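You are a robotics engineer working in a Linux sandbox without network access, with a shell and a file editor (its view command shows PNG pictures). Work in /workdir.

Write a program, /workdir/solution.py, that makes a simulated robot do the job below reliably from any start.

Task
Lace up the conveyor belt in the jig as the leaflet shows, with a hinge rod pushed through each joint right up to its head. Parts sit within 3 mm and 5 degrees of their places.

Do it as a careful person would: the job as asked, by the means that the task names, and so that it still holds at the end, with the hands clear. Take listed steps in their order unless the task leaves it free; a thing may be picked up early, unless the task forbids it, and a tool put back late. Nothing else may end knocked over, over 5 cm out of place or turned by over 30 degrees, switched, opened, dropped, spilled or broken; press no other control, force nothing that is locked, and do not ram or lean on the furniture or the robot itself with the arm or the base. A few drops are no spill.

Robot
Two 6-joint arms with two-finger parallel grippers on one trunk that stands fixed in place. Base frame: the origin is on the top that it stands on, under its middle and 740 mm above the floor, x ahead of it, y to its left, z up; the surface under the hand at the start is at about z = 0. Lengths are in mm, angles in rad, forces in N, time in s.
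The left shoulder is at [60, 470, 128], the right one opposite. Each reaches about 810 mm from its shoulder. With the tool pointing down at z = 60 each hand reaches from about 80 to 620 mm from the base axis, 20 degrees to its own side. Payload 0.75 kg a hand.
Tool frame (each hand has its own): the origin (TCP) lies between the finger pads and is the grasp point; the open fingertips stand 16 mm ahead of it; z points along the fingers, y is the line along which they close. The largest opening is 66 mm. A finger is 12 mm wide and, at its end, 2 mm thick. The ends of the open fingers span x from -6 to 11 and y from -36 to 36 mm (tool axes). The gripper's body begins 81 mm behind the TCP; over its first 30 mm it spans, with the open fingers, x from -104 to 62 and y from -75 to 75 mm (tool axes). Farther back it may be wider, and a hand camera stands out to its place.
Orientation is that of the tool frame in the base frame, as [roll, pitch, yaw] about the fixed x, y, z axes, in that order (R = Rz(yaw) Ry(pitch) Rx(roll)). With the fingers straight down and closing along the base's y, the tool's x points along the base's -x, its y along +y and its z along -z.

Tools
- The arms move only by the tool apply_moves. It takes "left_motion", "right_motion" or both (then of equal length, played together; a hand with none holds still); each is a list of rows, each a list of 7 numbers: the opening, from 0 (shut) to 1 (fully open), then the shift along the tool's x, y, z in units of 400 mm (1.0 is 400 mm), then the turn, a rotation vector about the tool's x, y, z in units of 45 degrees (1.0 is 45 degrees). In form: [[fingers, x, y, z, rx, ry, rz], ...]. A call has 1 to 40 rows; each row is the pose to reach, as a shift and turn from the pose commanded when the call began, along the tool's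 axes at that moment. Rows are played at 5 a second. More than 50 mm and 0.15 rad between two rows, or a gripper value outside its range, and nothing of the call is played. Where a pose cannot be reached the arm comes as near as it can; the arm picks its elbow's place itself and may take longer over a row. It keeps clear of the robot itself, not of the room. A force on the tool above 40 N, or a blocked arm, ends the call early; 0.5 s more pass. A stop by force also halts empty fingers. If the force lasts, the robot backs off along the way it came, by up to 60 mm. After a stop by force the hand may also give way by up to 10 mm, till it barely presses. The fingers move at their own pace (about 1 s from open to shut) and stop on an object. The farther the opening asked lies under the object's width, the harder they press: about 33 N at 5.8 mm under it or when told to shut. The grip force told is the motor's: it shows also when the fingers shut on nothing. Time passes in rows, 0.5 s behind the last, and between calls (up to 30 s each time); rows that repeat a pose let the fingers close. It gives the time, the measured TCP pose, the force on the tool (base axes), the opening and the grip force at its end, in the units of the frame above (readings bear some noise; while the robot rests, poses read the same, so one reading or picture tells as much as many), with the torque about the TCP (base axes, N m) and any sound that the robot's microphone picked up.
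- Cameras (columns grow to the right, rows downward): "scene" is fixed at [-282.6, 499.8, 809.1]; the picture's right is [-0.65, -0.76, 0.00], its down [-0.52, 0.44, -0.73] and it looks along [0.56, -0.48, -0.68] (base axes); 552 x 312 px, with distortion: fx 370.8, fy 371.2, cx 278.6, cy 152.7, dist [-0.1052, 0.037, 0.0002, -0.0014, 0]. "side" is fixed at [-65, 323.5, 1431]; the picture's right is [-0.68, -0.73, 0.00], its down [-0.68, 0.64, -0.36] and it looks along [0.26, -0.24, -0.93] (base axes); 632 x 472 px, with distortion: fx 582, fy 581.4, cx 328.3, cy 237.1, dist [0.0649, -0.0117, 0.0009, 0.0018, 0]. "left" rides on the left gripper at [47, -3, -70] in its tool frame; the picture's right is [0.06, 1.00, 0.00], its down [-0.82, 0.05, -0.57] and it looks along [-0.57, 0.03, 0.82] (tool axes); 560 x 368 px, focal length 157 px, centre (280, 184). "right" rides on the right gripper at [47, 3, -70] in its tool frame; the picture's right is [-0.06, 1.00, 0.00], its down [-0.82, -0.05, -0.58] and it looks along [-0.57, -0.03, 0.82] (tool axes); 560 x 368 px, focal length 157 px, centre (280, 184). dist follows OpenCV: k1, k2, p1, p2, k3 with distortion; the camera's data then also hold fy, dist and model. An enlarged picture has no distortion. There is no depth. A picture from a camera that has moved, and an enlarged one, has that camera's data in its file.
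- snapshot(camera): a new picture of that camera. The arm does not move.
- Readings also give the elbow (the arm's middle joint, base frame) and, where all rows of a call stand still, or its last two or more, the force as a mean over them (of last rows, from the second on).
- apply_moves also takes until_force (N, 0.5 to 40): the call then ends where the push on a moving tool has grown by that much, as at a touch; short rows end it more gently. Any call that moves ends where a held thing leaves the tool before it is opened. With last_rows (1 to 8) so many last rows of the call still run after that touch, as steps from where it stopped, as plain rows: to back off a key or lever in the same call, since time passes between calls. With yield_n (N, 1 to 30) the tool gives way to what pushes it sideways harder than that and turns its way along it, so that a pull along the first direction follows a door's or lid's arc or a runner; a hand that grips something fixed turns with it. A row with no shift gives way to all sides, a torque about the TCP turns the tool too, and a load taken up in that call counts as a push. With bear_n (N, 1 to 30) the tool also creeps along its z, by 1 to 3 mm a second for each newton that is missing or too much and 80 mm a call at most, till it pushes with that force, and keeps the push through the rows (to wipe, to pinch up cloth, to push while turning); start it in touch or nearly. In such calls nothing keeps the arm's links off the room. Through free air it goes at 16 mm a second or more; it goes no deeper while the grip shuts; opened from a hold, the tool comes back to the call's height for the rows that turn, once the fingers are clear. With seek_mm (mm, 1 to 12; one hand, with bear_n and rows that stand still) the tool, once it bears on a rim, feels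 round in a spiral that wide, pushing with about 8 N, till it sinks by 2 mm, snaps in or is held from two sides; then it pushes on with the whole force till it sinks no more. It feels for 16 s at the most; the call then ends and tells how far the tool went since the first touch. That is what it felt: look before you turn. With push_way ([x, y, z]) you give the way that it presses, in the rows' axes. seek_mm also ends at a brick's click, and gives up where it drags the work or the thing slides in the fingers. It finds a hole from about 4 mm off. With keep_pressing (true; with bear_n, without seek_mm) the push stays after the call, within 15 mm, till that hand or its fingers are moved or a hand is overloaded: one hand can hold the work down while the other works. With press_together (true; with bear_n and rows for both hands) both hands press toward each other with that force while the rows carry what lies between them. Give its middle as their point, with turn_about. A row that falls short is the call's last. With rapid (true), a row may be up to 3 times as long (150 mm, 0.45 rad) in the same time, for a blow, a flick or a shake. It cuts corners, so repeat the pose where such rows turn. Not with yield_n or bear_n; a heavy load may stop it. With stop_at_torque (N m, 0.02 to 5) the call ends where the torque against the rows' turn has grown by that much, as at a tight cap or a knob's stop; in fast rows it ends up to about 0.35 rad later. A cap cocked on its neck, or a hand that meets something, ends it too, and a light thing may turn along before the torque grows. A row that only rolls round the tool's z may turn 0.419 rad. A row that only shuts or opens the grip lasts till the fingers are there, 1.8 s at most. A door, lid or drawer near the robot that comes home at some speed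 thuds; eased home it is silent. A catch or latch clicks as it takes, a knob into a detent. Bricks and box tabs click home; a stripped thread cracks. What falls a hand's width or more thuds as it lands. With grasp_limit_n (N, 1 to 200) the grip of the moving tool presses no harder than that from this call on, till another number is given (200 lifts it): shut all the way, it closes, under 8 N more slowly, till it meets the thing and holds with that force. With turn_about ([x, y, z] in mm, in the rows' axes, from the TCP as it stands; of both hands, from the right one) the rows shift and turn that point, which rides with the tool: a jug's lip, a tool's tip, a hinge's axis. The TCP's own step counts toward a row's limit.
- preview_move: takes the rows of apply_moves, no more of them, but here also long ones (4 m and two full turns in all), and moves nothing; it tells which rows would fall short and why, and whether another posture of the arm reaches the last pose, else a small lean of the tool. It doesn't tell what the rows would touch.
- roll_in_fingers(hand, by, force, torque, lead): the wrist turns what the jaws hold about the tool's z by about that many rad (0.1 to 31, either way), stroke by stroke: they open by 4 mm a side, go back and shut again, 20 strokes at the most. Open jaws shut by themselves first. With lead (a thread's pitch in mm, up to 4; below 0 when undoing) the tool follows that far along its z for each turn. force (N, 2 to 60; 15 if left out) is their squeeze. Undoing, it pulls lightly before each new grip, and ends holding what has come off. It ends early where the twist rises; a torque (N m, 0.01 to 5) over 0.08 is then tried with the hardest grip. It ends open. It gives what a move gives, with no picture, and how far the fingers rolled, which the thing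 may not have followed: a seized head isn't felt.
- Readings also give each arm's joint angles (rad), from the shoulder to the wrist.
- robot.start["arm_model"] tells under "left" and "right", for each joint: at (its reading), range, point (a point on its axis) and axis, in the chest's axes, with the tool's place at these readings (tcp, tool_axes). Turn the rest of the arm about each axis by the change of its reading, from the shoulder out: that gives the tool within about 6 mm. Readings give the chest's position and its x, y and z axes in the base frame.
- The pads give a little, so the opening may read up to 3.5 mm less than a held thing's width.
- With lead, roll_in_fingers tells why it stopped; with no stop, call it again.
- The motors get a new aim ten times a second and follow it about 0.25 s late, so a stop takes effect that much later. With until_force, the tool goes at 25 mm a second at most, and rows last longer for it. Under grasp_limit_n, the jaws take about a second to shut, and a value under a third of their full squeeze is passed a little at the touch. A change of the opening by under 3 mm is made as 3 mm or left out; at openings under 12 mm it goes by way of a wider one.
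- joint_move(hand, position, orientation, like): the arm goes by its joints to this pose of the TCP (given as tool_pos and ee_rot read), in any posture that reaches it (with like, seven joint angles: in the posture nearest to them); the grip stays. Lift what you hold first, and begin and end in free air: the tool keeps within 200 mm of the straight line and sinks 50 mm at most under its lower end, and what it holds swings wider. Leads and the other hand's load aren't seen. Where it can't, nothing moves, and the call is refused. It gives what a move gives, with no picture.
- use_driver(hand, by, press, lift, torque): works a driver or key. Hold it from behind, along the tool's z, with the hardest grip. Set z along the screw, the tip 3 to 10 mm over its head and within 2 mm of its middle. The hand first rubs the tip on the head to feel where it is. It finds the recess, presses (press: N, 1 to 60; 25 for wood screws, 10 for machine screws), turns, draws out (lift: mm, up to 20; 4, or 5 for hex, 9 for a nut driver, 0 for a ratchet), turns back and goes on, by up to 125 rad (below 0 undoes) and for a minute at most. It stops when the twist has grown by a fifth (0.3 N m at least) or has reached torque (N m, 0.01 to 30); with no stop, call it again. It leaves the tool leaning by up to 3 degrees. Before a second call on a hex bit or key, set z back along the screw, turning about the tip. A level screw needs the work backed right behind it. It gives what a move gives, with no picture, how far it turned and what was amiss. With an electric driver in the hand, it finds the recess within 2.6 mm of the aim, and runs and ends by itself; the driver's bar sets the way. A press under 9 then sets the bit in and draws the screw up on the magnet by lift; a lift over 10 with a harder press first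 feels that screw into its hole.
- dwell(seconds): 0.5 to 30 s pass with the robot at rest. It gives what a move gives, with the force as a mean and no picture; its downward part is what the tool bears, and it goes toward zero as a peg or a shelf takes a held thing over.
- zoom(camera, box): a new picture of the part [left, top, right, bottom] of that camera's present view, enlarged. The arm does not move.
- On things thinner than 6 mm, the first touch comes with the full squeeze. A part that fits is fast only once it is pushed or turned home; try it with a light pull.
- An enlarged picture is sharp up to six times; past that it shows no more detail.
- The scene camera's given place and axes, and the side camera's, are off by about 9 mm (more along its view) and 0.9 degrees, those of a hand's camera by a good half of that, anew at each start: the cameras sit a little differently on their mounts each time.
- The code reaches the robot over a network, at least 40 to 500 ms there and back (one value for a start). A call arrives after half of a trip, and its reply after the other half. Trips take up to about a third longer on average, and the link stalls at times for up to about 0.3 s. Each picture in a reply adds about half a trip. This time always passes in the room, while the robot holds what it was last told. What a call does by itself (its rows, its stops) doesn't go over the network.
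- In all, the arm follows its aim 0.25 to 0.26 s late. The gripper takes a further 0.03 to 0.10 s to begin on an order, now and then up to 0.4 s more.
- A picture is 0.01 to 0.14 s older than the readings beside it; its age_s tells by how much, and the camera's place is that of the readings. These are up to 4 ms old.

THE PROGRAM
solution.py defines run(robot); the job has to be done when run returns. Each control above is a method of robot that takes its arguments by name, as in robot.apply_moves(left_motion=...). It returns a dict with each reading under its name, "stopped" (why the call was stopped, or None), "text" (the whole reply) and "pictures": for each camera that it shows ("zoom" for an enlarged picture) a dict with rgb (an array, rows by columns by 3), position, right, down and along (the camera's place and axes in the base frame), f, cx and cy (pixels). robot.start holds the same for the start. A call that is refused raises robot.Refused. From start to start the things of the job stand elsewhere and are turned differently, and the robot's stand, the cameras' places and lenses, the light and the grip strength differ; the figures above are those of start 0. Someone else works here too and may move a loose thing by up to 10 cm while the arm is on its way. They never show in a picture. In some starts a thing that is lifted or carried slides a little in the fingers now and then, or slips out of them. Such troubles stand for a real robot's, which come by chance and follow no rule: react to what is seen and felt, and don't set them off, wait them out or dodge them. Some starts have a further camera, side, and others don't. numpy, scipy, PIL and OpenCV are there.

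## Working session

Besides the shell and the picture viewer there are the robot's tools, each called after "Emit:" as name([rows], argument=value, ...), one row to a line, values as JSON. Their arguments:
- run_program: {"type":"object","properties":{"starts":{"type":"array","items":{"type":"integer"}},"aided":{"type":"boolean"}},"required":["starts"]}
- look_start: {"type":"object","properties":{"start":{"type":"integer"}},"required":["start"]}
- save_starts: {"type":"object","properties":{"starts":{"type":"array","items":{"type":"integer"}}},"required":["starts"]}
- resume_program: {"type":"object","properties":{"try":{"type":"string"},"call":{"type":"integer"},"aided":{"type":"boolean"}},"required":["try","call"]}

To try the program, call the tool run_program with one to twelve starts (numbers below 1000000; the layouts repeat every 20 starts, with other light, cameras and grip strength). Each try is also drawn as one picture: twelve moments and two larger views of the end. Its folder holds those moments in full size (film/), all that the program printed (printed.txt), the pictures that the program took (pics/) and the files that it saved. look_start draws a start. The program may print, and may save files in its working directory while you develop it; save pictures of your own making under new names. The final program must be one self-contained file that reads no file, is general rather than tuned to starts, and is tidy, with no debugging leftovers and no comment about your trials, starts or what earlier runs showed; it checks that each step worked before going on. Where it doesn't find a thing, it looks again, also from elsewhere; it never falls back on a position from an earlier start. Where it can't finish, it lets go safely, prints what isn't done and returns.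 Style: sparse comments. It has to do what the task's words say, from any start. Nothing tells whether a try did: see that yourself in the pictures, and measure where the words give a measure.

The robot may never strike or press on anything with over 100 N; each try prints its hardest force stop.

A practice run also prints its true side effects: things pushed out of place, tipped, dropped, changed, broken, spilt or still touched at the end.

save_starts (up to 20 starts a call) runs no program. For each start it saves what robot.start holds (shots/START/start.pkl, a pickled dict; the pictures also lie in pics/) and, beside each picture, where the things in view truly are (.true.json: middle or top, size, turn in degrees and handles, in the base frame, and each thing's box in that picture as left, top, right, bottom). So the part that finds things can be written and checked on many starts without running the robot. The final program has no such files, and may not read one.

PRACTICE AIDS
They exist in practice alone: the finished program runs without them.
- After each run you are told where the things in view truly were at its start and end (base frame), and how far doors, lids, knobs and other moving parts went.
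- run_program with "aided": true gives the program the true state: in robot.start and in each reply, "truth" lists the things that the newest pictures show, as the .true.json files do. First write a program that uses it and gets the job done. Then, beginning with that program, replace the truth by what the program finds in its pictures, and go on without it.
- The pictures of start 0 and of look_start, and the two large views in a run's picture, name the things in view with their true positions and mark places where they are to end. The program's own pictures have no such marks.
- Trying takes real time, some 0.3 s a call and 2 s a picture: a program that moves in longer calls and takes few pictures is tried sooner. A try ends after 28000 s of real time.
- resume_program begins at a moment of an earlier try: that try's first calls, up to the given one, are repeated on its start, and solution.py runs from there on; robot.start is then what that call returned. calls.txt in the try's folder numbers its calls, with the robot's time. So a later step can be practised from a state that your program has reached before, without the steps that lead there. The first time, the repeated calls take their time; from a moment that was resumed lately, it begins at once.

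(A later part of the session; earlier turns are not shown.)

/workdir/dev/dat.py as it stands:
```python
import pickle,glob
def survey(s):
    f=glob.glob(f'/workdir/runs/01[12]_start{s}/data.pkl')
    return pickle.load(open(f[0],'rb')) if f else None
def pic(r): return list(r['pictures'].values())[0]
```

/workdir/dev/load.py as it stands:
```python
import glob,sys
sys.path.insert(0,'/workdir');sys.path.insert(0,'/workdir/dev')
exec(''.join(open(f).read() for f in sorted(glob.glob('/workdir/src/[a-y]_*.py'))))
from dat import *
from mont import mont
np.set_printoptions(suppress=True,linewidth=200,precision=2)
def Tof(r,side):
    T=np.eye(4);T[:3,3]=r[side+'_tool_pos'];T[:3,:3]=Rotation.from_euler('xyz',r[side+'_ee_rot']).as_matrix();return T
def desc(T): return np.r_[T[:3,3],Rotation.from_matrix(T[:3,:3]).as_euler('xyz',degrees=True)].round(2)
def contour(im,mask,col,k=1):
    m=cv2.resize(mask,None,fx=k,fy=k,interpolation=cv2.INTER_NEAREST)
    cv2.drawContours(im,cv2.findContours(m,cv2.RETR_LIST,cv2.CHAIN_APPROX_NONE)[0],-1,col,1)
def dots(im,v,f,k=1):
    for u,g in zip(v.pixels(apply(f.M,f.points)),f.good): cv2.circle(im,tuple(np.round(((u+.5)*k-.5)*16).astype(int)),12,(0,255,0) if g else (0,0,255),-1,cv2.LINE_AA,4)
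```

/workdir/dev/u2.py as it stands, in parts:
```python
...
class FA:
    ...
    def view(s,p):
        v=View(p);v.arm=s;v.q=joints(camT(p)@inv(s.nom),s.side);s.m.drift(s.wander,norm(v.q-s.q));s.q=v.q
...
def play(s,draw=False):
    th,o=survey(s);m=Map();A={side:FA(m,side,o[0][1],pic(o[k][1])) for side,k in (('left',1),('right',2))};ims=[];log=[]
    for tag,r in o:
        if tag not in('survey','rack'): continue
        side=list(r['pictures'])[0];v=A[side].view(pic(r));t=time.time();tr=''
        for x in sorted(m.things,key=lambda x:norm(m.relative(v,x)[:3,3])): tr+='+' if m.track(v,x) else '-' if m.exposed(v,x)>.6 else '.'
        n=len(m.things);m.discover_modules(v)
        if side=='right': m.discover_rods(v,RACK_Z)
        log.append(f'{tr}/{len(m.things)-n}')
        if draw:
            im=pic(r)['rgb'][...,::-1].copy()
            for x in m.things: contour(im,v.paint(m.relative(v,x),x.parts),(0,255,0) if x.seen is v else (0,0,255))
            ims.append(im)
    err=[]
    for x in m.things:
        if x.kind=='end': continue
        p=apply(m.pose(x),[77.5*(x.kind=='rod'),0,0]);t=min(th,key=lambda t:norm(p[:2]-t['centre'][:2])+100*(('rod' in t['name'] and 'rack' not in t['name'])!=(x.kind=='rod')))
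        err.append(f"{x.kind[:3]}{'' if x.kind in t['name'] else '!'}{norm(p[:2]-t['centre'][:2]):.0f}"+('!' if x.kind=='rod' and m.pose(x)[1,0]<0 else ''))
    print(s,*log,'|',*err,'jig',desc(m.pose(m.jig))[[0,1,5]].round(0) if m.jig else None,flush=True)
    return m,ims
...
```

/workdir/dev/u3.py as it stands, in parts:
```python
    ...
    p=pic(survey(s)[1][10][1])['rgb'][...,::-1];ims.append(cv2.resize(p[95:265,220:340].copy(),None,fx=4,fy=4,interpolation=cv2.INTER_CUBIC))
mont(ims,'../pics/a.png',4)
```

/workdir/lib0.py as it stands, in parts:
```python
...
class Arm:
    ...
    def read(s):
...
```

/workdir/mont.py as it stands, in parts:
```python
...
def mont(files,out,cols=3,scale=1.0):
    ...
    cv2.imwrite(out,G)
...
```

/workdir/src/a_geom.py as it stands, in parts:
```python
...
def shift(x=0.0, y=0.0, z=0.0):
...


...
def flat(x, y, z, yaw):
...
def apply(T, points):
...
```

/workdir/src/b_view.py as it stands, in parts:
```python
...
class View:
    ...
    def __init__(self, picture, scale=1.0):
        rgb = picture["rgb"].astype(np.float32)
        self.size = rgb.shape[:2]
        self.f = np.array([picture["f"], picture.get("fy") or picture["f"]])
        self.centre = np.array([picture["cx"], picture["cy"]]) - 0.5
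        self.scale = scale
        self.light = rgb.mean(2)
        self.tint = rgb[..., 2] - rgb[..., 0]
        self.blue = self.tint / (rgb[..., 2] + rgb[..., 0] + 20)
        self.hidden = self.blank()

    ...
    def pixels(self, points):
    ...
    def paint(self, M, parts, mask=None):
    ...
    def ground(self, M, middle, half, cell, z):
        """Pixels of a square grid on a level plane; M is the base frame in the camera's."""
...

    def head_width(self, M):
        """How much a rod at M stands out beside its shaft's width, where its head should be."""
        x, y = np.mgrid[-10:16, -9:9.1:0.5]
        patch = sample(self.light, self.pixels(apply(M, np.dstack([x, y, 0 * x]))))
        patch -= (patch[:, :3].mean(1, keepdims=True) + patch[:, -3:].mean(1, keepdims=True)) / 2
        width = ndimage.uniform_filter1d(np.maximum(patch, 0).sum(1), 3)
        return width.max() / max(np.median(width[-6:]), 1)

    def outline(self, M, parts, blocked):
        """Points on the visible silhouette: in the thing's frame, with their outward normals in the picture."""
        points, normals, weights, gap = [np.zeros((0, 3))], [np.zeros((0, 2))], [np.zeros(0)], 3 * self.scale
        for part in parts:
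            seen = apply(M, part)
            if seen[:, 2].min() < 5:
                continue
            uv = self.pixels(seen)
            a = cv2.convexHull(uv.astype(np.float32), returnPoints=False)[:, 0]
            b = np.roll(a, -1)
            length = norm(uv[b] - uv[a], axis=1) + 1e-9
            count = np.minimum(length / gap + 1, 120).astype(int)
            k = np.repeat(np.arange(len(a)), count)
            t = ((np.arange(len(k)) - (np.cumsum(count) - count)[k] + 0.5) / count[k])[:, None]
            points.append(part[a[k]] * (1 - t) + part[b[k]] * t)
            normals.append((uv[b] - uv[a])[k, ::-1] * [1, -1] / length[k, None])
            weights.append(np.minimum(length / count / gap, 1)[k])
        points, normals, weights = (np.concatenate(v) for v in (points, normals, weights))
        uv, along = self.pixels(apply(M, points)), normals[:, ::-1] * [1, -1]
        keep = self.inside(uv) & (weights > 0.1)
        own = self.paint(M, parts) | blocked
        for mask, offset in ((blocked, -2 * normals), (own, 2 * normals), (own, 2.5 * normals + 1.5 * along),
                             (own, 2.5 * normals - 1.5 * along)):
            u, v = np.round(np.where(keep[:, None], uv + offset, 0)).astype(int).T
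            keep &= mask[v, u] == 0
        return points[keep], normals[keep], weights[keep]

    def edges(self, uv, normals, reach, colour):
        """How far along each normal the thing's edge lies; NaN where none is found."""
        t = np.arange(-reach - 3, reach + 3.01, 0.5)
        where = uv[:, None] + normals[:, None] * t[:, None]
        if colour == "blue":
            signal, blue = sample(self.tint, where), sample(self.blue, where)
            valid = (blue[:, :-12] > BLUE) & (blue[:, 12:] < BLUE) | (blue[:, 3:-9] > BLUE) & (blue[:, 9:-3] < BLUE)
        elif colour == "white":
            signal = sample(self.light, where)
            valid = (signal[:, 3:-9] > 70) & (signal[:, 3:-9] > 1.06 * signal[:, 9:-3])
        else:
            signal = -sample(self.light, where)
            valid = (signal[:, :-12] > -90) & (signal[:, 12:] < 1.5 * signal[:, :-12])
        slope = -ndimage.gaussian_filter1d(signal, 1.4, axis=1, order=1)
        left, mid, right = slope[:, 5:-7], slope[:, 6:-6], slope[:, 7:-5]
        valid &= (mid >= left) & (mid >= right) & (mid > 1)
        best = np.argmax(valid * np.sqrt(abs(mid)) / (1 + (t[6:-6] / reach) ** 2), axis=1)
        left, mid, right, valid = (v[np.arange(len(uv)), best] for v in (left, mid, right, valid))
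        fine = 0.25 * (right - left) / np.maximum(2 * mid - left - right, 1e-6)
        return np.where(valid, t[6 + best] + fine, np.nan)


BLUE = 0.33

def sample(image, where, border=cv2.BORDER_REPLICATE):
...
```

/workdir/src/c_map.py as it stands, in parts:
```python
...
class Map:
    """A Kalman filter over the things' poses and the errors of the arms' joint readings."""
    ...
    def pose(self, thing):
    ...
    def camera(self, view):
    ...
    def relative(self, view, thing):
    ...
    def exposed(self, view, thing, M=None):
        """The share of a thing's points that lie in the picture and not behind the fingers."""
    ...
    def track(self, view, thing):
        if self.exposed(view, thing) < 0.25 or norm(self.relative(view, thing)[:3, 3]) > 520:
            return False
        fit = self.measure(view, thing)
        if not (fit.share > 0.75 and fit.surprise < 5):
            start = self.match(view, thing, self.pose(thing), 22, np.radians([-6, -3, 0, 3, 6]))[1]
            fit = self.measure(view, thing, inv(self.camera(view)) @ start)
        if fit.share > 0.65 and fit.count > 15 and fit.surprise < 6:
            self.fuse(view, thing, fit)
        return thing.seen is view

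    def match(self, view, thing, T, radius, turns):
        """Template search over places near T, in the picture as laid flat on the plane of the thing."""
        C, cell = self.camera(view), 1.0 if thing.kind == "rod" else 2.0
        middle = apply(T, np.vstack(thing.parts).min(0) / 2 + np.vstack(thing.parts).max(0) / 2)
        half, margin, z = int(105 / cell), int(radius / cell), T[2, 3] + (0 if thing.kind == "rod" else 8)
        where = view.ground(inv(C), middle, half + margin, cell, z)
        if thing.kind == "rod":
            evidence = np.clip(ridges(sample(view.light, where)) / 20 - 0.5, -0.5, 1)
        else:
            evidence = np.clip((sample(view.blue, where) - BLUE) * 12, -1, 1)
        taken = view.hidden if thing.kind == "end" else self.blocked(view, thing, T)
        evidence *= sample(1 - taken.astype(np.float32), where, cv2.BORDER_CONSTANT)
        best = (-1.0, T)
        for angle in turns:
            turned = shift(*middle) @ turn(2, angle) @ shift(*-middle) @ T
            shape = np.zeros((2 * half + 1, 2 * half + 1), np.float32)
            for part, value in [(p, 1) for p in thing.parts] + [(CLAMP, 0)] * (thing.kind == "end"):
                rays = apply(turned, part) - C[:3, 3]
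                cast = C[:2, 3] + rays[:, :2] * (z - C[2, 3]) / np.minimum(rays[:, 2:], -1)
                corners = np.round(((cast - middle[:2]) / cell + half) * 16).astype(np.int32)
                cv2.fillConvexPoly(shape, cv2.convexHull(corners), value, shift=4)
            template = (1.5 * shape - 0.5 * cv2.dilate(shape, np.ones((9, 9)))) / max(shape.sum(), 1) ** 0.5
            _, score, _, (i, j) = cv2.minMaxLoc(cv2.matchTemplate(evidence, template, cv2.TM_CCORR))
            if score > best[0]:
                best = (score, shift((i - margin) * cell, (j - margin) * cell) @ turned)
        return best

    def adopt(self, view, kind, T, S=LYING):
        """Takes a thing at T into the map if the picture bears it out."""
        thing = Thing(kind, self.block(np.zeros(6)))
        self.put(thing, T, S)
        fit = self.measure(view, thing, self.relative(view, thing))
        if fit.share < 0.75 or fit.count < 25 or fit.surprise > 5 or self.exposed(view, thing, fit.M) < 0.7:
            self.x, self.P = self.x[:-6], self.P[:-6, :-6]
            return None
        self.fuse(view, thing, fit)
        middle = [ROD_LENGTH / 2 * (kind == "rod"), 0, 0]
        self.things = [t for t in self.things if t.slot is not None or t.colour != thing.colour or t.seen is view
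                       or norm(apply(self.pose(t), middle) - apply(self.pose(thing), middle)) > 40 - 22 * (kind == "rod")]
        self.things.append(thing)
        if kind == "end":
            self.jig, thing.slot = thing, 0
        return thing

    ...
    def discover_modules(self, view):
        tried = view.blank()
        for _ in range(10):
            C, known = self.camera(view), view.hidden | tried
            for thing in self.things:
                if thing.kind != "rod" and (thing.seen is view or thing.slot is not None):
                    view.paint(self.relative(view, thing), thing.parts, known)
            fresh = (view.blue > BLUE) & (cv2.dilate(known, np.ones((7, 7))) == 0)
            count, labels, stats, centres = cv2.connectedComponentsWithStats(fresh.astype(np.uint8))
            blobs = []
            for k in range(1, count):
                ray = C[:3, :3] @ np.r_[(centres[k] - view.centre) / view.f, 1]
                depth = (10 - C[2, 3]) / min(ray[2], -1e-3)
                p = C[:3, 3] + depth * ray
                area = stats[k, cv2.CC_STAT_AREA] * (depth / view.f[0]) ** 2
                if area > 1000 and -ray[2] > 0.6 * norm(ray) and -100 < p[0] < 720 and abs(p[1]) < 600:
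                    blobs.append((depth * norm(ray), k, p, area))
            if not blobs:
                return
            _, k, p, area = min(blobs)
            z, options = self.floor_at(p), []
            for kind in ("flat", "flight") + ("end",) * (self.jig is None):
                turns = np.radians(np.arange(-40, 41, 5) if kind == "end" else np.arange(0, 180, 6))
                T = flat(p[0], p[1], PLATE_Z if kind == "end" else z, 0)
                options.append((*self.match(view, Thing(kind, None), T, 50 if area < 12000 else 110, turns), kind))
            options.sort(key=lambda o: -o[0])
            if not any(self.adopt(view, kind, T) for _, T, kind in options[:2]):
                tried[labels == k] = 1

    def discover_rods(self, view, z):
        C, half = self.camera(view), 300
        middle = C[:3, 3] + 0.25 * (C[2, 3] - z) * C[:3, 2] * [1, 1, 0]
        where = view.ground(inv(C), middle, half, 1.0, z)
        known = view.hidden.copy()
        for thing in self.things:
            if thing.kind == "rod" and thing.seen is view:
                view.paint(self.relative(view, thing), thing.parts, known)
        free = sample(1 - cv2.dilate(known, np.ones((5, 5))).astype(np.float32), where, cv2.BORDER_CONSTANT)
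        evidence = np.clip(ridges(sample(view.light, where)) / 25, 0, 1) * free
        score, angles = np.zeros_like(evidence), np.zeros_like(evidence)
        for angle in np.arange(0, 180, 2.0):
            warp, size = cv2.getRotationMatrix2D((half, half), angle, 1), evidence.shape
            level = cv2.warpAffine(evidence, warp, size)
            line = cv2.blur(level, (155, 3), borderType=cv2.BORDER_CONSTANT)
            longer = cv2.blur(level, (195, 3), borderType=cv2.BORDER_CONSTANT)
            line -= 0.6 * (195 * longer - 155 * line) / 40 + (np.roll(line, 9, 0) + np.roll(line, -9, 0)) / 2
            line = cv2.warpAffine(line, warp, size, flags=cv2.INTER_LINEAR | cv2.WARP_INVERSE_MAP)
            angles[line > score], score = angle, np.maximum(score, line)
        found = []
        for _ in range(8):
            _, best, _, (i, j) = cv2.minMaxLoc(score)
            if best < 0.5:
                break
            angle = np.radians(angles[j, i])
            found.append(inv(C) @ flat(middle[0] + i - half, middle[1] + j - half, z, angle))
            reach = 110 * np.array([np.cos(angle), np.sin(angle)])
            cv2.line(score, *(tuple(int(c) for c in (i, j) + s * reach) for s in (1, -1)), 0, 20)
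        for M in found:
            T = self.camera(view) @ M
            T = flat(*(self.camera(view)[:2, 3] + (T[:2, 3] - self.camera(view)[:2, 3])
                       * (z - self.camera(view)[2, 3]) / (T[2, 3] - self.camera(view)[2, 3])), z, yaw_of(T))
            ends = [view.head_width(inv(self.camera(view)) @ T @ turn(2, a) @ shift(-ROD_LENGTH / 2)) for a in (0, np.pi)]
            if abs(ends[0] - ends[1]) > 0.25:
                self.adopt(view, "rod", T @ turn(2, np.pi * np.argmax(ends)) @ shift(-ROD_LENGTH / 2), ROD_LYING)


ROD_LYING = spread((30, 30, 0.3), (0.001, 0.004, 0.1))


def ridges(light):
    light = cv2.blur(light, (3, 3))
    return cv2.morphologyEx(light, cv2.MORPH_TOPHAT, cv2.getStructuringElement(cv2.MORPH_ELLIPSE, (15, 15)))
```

View /workdir/pics/a.png

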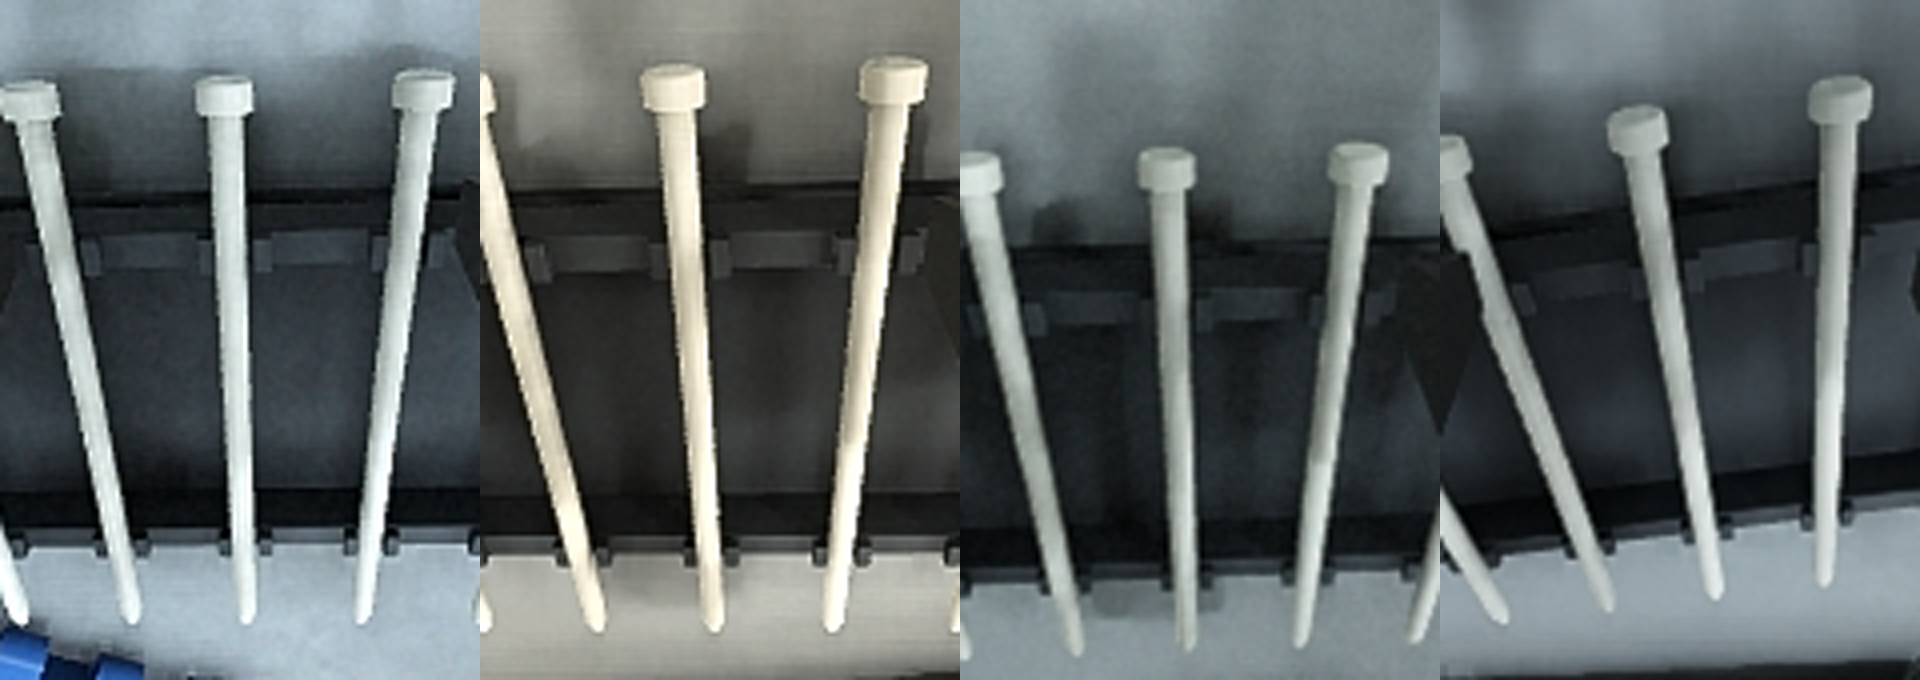

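```bash
cd /workdir; python - <<'E'
p='/workdir/src/b_view.py';s=open(p).read()
s=s.replace('''        self.tint = rgb[..., 2] - rgb[..., 0]
        self.blue = self.tint / (rgb[..., 2] + rgb[..., 0] + 20)
''','''        red, blue = rgb[..., 0] + 10, rgb[..., 2] + 10
        hue = np.log(blue / red)
        grey = hue[(abs(hue - 0.05) < 0.3) & (self.light > 70)]
        cast = np.float32(np.median(grey) if grey.size > 500 else 0.08)
        self.blue, self.tint = hue - cast, blue - red * np.exp(cast)
        self.white = self.light * np.exp(-1.5 * np.clip(cv2.blur(self.blue, (2, 2), anchor=(0, 0)) * 0 + self.blue, -0.15, 0.5))
''')
s=s.replace("np.clip(cv2.blur(self.blue, (2, 2), anchor=(0, 0)) * 0 + self.blue, -0.15, 0.5)","np.clip(self.blue, -0.15, 0.5)")
s=s.replace("BLUE = 0.33","BLUE = 0.42").replace("signal = sample(self.light, where)\n            valid = (signal[:, 3:-9] > 70)","signal = sample(self.white, where)\n            valid = (signal[:, 3:-9] > 70)")
a=s.index('    def head_width');b=s.index('    def outline(self')
s=s[:a]+'''    def rod_along(self, M):
        """The rod that lies along the x axis of M, near its origin, or None. Both ends have to show."""
        x, y = np.mgrid[-120:121, -9:9.1:0.5]
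        where = self.pixels(apply(M, np.dstack([x, y, 0 * x])))
        patch = np.log(ndimage.uniform_filter1d(sample(self.white, where), 3, axis=0) + 10)
        patch -= np.maximum(patch[:, :4].mean(1), patch[:, -4:].mean(1))[:, None]
        ridge = np.clip(patch[:, 15:22].mean(1) / 0.1, 0, 1) - 0.5
        first = np.argmax(np.convolve(ridge, np.ones(int(ROD_LENGTH)), "valid"))
        last = first + int(ROD_LENGTH)
        shown = sample(1 - self.hidden.astype(np.float32), where, cv2.BORDER_CONSTANT)[:, 18] > 0.5
        if first < 8 or last > 232 or not (shown[first - 5:first + 12].all() and shown[last - 12:last + 5].all()):
            return None
        bulk = np.maximum(patch, 0).sum(1)
        heads = [bulk[i - 3:i + 4].max() / max(patch[j - 3:j + 4, 15:22].mean(), 0.05)
                 for i, j in ((first + 2, first + 10), (last - 2, last - 10))]
        if max(heads) < 1.2 * min(heads):
            return None
        return M @ (shift(first - 120.5) if heads[0] > heads[1] else shift(last - 120.5) @ HALF_TURN)

'''+s[b:]
open(p,'w').write(s)
p='/workdir/src/c_map.py';s=open(p).read()
a=s.index('    def discover_rods');b=s.index('ROD_LYING =')
s=s[:a]+'''    def discover_rods(self, view, z):
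        C, half, cell = self.camera(view), 170, 1.5
        middle = C[:3, 3] + 0.25 * (C[2, 3] - z) * C[:3, 2]
        where = view.ground(inv(C), middle, half, cell, z)
        known = view.hidden.copy()
        for thing in self.things:
            if thing.kind == "rod" and thing.seen is view:
                view.paint(self.relative(view, thing), thing.parts, known)
        free = sample(1 - cv2.dilate(known, np.ones((5, 5))).astype(np.float32), where, cv2.BORDER_CONSTANT)
        evidence = ridges(sample(view.white, where), cell) * free
        score, angles = np.zeros_like(evidence), np.zeros_like(evidence)
        for angle in np.arange(0, 180, 2.0):
            warp = cv2.getRotationMatrix2D((half, half), angle, 1)
            level = cv2.warpAffine(evidence, warp, evidence.shape)
            line, longer = (cv2.blur(level, (n, 3), borderType=cv2.BORDER_CONSTANT) for n in (101, 131))
            line -= 0.6 * (131 * longer - 101 * line) / 30 + (np.roll(line, 6, 0) + np.roll(line, -6, 0)) / 2
            line = cv2.warpAffine(line, warp, evidence.shape, flags=cv2.INTER_LINEAR | cv2.WARP_INVERSE_MAP)
            angles[line > score], score = angle, np.maximum(score, line)
        found = []
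        while score.max() > 0.45 and len(found) < 8:
            at = np.array(cv2.minMaxLoc(score)[3])
            angle = np.radians(angles[at[1], at[0]])
            found.append(view.rod_along(inv(C) @ flat(*middle[:2] + (at - half) * cell, z, angle)))
            ends = at + np.outer([80, -80], [np.cos(angle), np.sin(angle)])
            cv2.line(score, *map(tuple, ends.astype(int).tolist()), 0, 14)
        for M in found:
            if M is not None:
                self.adopt(view, "rod", self.laid(view, M, z), ROD_LYING)

    def laid(self, view, M, z):
        """The level pose at height z of a rod that is seen at M."""
        C = self.camera(view)
        rays = apply(C @ M, [[0, 0, 0], [ROD_LENGTH, 0, 0]]) - C[:3, 3]
        head, tip = C[:3, 3] + rays * (z - C[2, 3]) / rays[:, 2:]
        return flat(*(head + tip) / 2, np.arctan2(*(tip - head)[1::-1])) @ shift(-ROD_LENGTH / 2)


'''+s[b:s.index('def ridges')]+'''def ridges(white, cell):
    brush = cv2.getStructuringElement(cv2.MORPH_ELLIPSE, (int(7.5 / cell) * 2 + 1,) * 2)
    return np.clip(cv2.morphologyEx(np.log(cv2.blur(white, (3, 3)) + 10), cv2.MORPH_TOPHAT, brush) / 0.15, 0, 1)
'''
s=s.replace('''np.clip(ridges(sample(view.light, where)) / 20 - 0.5, -0.5, 1)''','''2 * ridges(sample(view.white, where), cell) - 1''').replace("(sample(view.blue, where) - BLUE) * 12","(sample(view.blue, where) - BLUE) * 6")
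s=s.replace('else 2.0','else 2.5').replace("np.ones((9, 9))","np.ones((7, 7))").replace("int(105 / cell)","int(95 / cell)")
s=s.replace("np.arange(0, 180, 6)","np.arange(0, 180, 7.5)")
open(p,'w').write(s)
E
cd dev; cat >> load.py <<'E'
def verbose():
    m0=Map.measure
    def m(s,view,thing,start=None):
        f=m0(s,view,thing,start);print('   ',thing.kind,desc(s.pose(thing))[[0,1,5]].round(),'start' if start is not None else '',f'share {f.share:.2f} n {f.count:.0f}',f'sur {f.surprise:.1f} swell {f.swell:.2f}' if f.share else '',f'exp {s.exposed(view,thing):.2f} fin {thing.fin:.0f}');return f
    Map.measure=m
E
sed -i "s/else '-' if m.exposed(v,x)>.6 else/else '-' if m.exposed(v,x)>.6 and norm(m.relative(v,x)[:3,3])<520 else/; s/^    S=\[int/    if '-v' in sys.argv: verbose();sys.argv.remove('-v')\n    S=[int/" u2.py
export OPENBLAS_NUM_THREADS=1; (python u2.py 0 1 2 3 5 6 7 8 9 10 > /tmp/o1 & python u2.py 11 12 13 14 15 16 17 18 19 > /tmp/o2; wait); cat /tmp/o1 /tmp/o2
```

```text
0 /3 +++/2 ++.+./0 ...../3 ++++..../0 +++...../2 +++++...../0 | fli4 fla5 fla4 fla5 fli5 rod8 rod7 rod7 rod7 rod8 jig None
1 /5 ++++./0 ...../1 ....../4 +++++...../0 +++++...../0 +++++...../1 | fla!2 fla2 fli2 fla1 fla2 rod1 rod1 rod0 rod0 rod1 jig [406.   5.  -0.]
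2 /3 ++./2 ...../0 ...../4 ++++...../0 +++....../0 ++++...../0 | fla!2 fla0 fla1 fli2 fla2 rod4 rod4 rod5 rod5 jig None
3 /3 +.+/1 ..../1 ...../0 -..../2 +++..../2 +++++..../1 | fla!6 fla5 fli6 fla5 rod1 rod2 fla2 rod1 rod2 jig [357.  56.  -0.]
5 /4 ++.+/0 +.../2 -...../4 ..++--..../0 ++++-...../0 ++++-...../0 | fla!9 fla8 fli9 fla8 fla6 rod5 rod4 rod4 rod4 jig [405.  -5.  -1.]
6 /2 ++/2 .+.+/1 +..../3 +++++.../2 +++.++..../0 ++++++-.../0 | fla7 fli7 fla7 fla5 rod4 rod4 rod4 rod4 rod4 jig [459.  51.  -0.]
7 /4 ++.+/1 +.+../1 ....../4 ++++-+..../0 +++++...../0 ++++....../0 | fla!2 fla3 fla3 fli3 fla2 rod2 rod2 rod2 rod2 jig [458.   3.  -0.]
8 /3 +.+/2 ++.../0 ...../3 +++.+.../0 ++++..../0 +++...../1 | fla4 fla!7 fla6 fla!6 fla9 rod14 rod14 rod14 rod13 jig None
9 /3 ++./2 .+++./1 -...../0 -...../2 ++....../2 ++++....../0 | fla!7 fla8 fla9 fla7 fli9 rod2 rod3 rod0 rod1 jig [415. -42.   1.]
10 /3 +++/2 +++.+/1 -...../2 +......./0 +++...../0 ++-...../1 | fli7 fli6 fla6 fla6 fla7 rod3 rod4 rod2 jig [309. -45.  -1.]
11 /3 ++./1 +.../0 ..../3 ++++.../0 +++-.../0 +++..../1 | fla!10 fla11 fla11 fli12 rod8 rod8 rod8 rod8 jig None
12 /3 ++./1 ++../1 -..../0 +..../0 +..../0 ...../3 | fla!3 fla6 fla6 fli7 rod1 rod0 rod0 jig [405. -53.  -0.]
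13 /4 ++../1 ...../0 ...../3 +++...../1 ++++...../0 ++++...../0 | fla!8 fla9 fli8 fla10 fla10 rod1 rod2 rod2 rod2 jig None
14 /3 ++./2 +..../0 ...../4 +...-..../0 ++++...../1 +++++...../0 | fla!11 fla11 fla11 fla12 fli10 rod5 rod14 rod8 rod11 rod2 jig None
15 /4 ++.+/0 ++../1 ...../3 +++-..../0 +++...../1 ++++...../1 | fla!13 fli14 fla15 fli!14 fla15 rod5 rod6 rod6 rod5 rod5 jig None
16 /4 +.++/1 ++.../0 ...../3 +++-..../0 +++...../0 ++-...../1 | fla!5 fla10 fli14 fli!13 fla9 rod6 rod6 rod6 rod6 jig None
17 /4 ++.+/1 +.+../0 ...../4 ++++...../1 ++++.-..../0 +++++-..../0 | fla!15 fla18 fla21 fli22 fla19 rod7 rod8 rod9 rod9 rod10 jig None
18 /5 +++++/0 +++../0 ...../3 ++++..../0 +++...../1 ++++...../0 | fli2 fli3 fla3 fla3 fla3 rod6 rod7 rod6 rod6 jig None
19 /3 ++./2 +.+../1 -...../3 ++++...../0 +++....../1 ++++....../0 | fla!7 fla6 fla6 fla4 fli7 rod4 rod5 rod5 rod5 jig [409. -50.  -0.]
```

```bash
cd /workdir/dev; export OPENBLAS_NUM_THREADS=1; python u2.py -v 13 12 | grep -E "end|rod|jig" | cut -c1-110 | head -70
```

```text
    end [490. 380.  35.] start share 0.00 n 0  exp 0.19 fin 0
    end [469.   6.   0.] start share 0.89 n 15 sur 0.5 swell -0.11 exp 0.88 fin 0
    end [432.  94.  40.] start share 0.07 n 4 sur 0.6 swell 0.08 exp 0.94 fin 0
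    end [467.  10.   0.] start share 0.92 n 30 sur 0.6 swell -0.23 exp 0.64 fin 0
    rod [ 322. -338.   74.] start share 1.00 n 45 sur 0.1 swell 0.11 exp 1.00 fin 0
    rod [ 255. -320.   74.] start share 1.00 n 43 sur 0.3 swell 0.11 exp 1.00 fin 0
    rod [ 222. -311.   74.] start share 1.00 n 44 sur 0.2 swell 0.05 exp 1.00 fin 0
    rod [ 255. -317.   74.]  share 0.99 n 77 sur 0.6 swell 0.08 exp 1.00 fin 0
    rod [ 320. -340.   74.]  share 1.00 n 82 sur 0.5 swell 0.04 exp 1.00 fin 0
    rod [ 219. -311.   75.]  share 0.97 n 74 sur 0.6 swell 0.07 exp 1.00 fin 0
    end [465.   4.  -5.] start share 0.00 n 0  exp 0.79 fin 0
    rod [ 286. -330.   76.] start share 0.97 n 78 sur 0.3 swell 0.05 exp 1.00 fin 0
    rod [ 251. -319.   75.]  share 0.98 n 110 sur 0.6 swell 0.09 exp 1.00 fin 0
    rod [ 216. -309.   75.]  share 0.98 n 110 sur 0.6 swell 0.08 exp 1.00 fin 0
    rod [ 283. -327.   75.]  share 0.99 n 112 sur 0.6 swell 0.09 exp 1.00 fin 0
    rod [ 317. -337.   75.]  share 0.99 n 112 sur 0.8 swell 0.09 exp 1.00 fin 0
    rod [ 248. -318.   75.]  share 0.98 n 86 sur 0.8 swell 0.26 exp 1.00 fin 0
    rod [ 216. -308.   75.]  share 0.92 n 82 sur 0.6 swell 0.24 exp 1.00 fin 0
    rod [ 283. -326.   75.]  share 0.95 n 86 sur 0.8 swell 0.20 exp 1.00 fin 0
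    rod [ 317. -335.   75.]  share 0.92 n 51 sur 1.0 swell 0.06 exp 1.00 fin 0
13 /4 ++../1 ...../0 ...../3 +++...../1 ++++...../0 ++++...../0 | fla!8 fla9 fli8 fla10 fla10 rod1 rod2 rod2 r
    end [406. -57.   0.] start share 0.91 n 13 sur 0.2 swell -0.05 exp 1.00 fin 0
    end [403. -52.   0.] start share 0.84 n 29 sur 0.4 swell -0.21 exp 0.91 fin 0
    end [403. -56.  -0.]  share 1.00 n 15 sur 1.1 swell -0.08 exp 1.00 fin 0
    end [403. -56.  -0.]  share 0.98 n 20 sur 1.0 swell -0.01 exp 0.99 fin 0
    rod [392.  14. -90.] start share 0.00 n 0  exp 1.00 fin 0
    end [408. -53.   0.]  share 1.00 n 16 sur 0.9 swell -0.11 exp 1.00 fin 0
    rod [ 275. -523.   84.] start share 0.93 n 81 sur 0.8 swell 0.11 exp 1.00 fin 0
    rod [ 347. -529.   85.] start share 1.00 n 88 sur 0.5 swell 0.05 exp 1.00 fin 0
    rod [ 306. -528.   82.] start share 0.99 n 87 sur 0.4 swell 0.04 exp 1.00 fin 0
12 /3 ++./1 ++../1 -..../0 +..../0 +..../0 ...../3 | fla!3 fla6 fla6 fli7 rod1 rod0 rod0 jig [405. -53.  -0.]
```

```bash
cd /workdir; python - <<'E'
p='/workdir/src/b_view.py';s=open(p).read()
a=s.index('        x, y = np.mgrid[-120:121');b=s.index('        ridge = np.clip(patch')
s=s[:a]+'''        x, y = np.mgrid[-120:121, -9:9.1:0.5]
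        for _ in range(3):
            where = self.pixels(apply(M, np.dstack([x, y, 0 * x])))
            patch = np.log(ndimage.uniform_filter1d(sample(self.white, where), 3, axis=0) + 10)
            patch -= np.maximum(patch[:, :4].mean(1), patch[:, -4:].mean(1))[:, None]
            mass = np.maximum(patch - 0.03, 0)[60:-60] + 1e-6
            slope, offset = np.polyfit(x[60:-60, 0], (mass * y[0]).sum(1) / mass.sum(1), 1, w=mass.sum(1) ** 0.5)
            M = M @ flat(0, offset, 0, slope)
'''+s[b:]
s=s.replace('''        if first < 8 or''','''        DBG.append((patch, first, ridge))
        if first < 8 or''').replace('''        if max(heads) <''','''        DBG[-1] += (heads,)
        if max(heads) <''').replace("BLUE = 0.42","BLUE = 0.42\nDBG = []")
open(p,'w').write(s)
p='/workdir/src/c_map.py';s=open(p).read()
s=s.replace("fit.count < 25 or","fit.count < (12 if kind == \"end\" else 25) or").replace("fit.M) < 0.7","fit.M) < 0.6").replace("fit.count > 15","fit.count > 10")
open(p,'w').write(s)
E
cd dev; cat > u4.py <<'E'
from u2 import *
for s in (13,12): play(s)
ims=[]
for d in DBG:
    im=cv2.cvtColor(np.clip(d[0]*250+100,0,255).astype(np.uint8),8);im=cv2.resize(im,None,fx=1.5,fy=3);f=d[1]*3
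    cv2.line(im,(0,f),(10,f),(0,0,255));cv2.line(im,(0,f+465),(10,f+465),(0,0,255))
    if len(d)>3:
        for k in (0,1): cv2.putText(im,f'{d[3][k]:.0f}',(5,20+690*k),0,.6,(0,255,0),1)
    ims.append(im)
mont(ims,'../pics/a.png',len(ims))
E
python u4.py
```

```text
13 /4 ++../2 +...../0 ....../4 ++++-...../1 ++++++...../0 ++++++...../0 | fla!7 fla6 fli6 fla7 fla6 rod2 rod2 rod2 rod2 rod1 jig [459.   4.  -0.]
12 /3 ++./2 +++../0 +..../0 +..../0 +..../0 ...../3 | fla!3 fla6 fla6 fli7 rod1 rod0 rod0 jig [405. -52.   0.]
```

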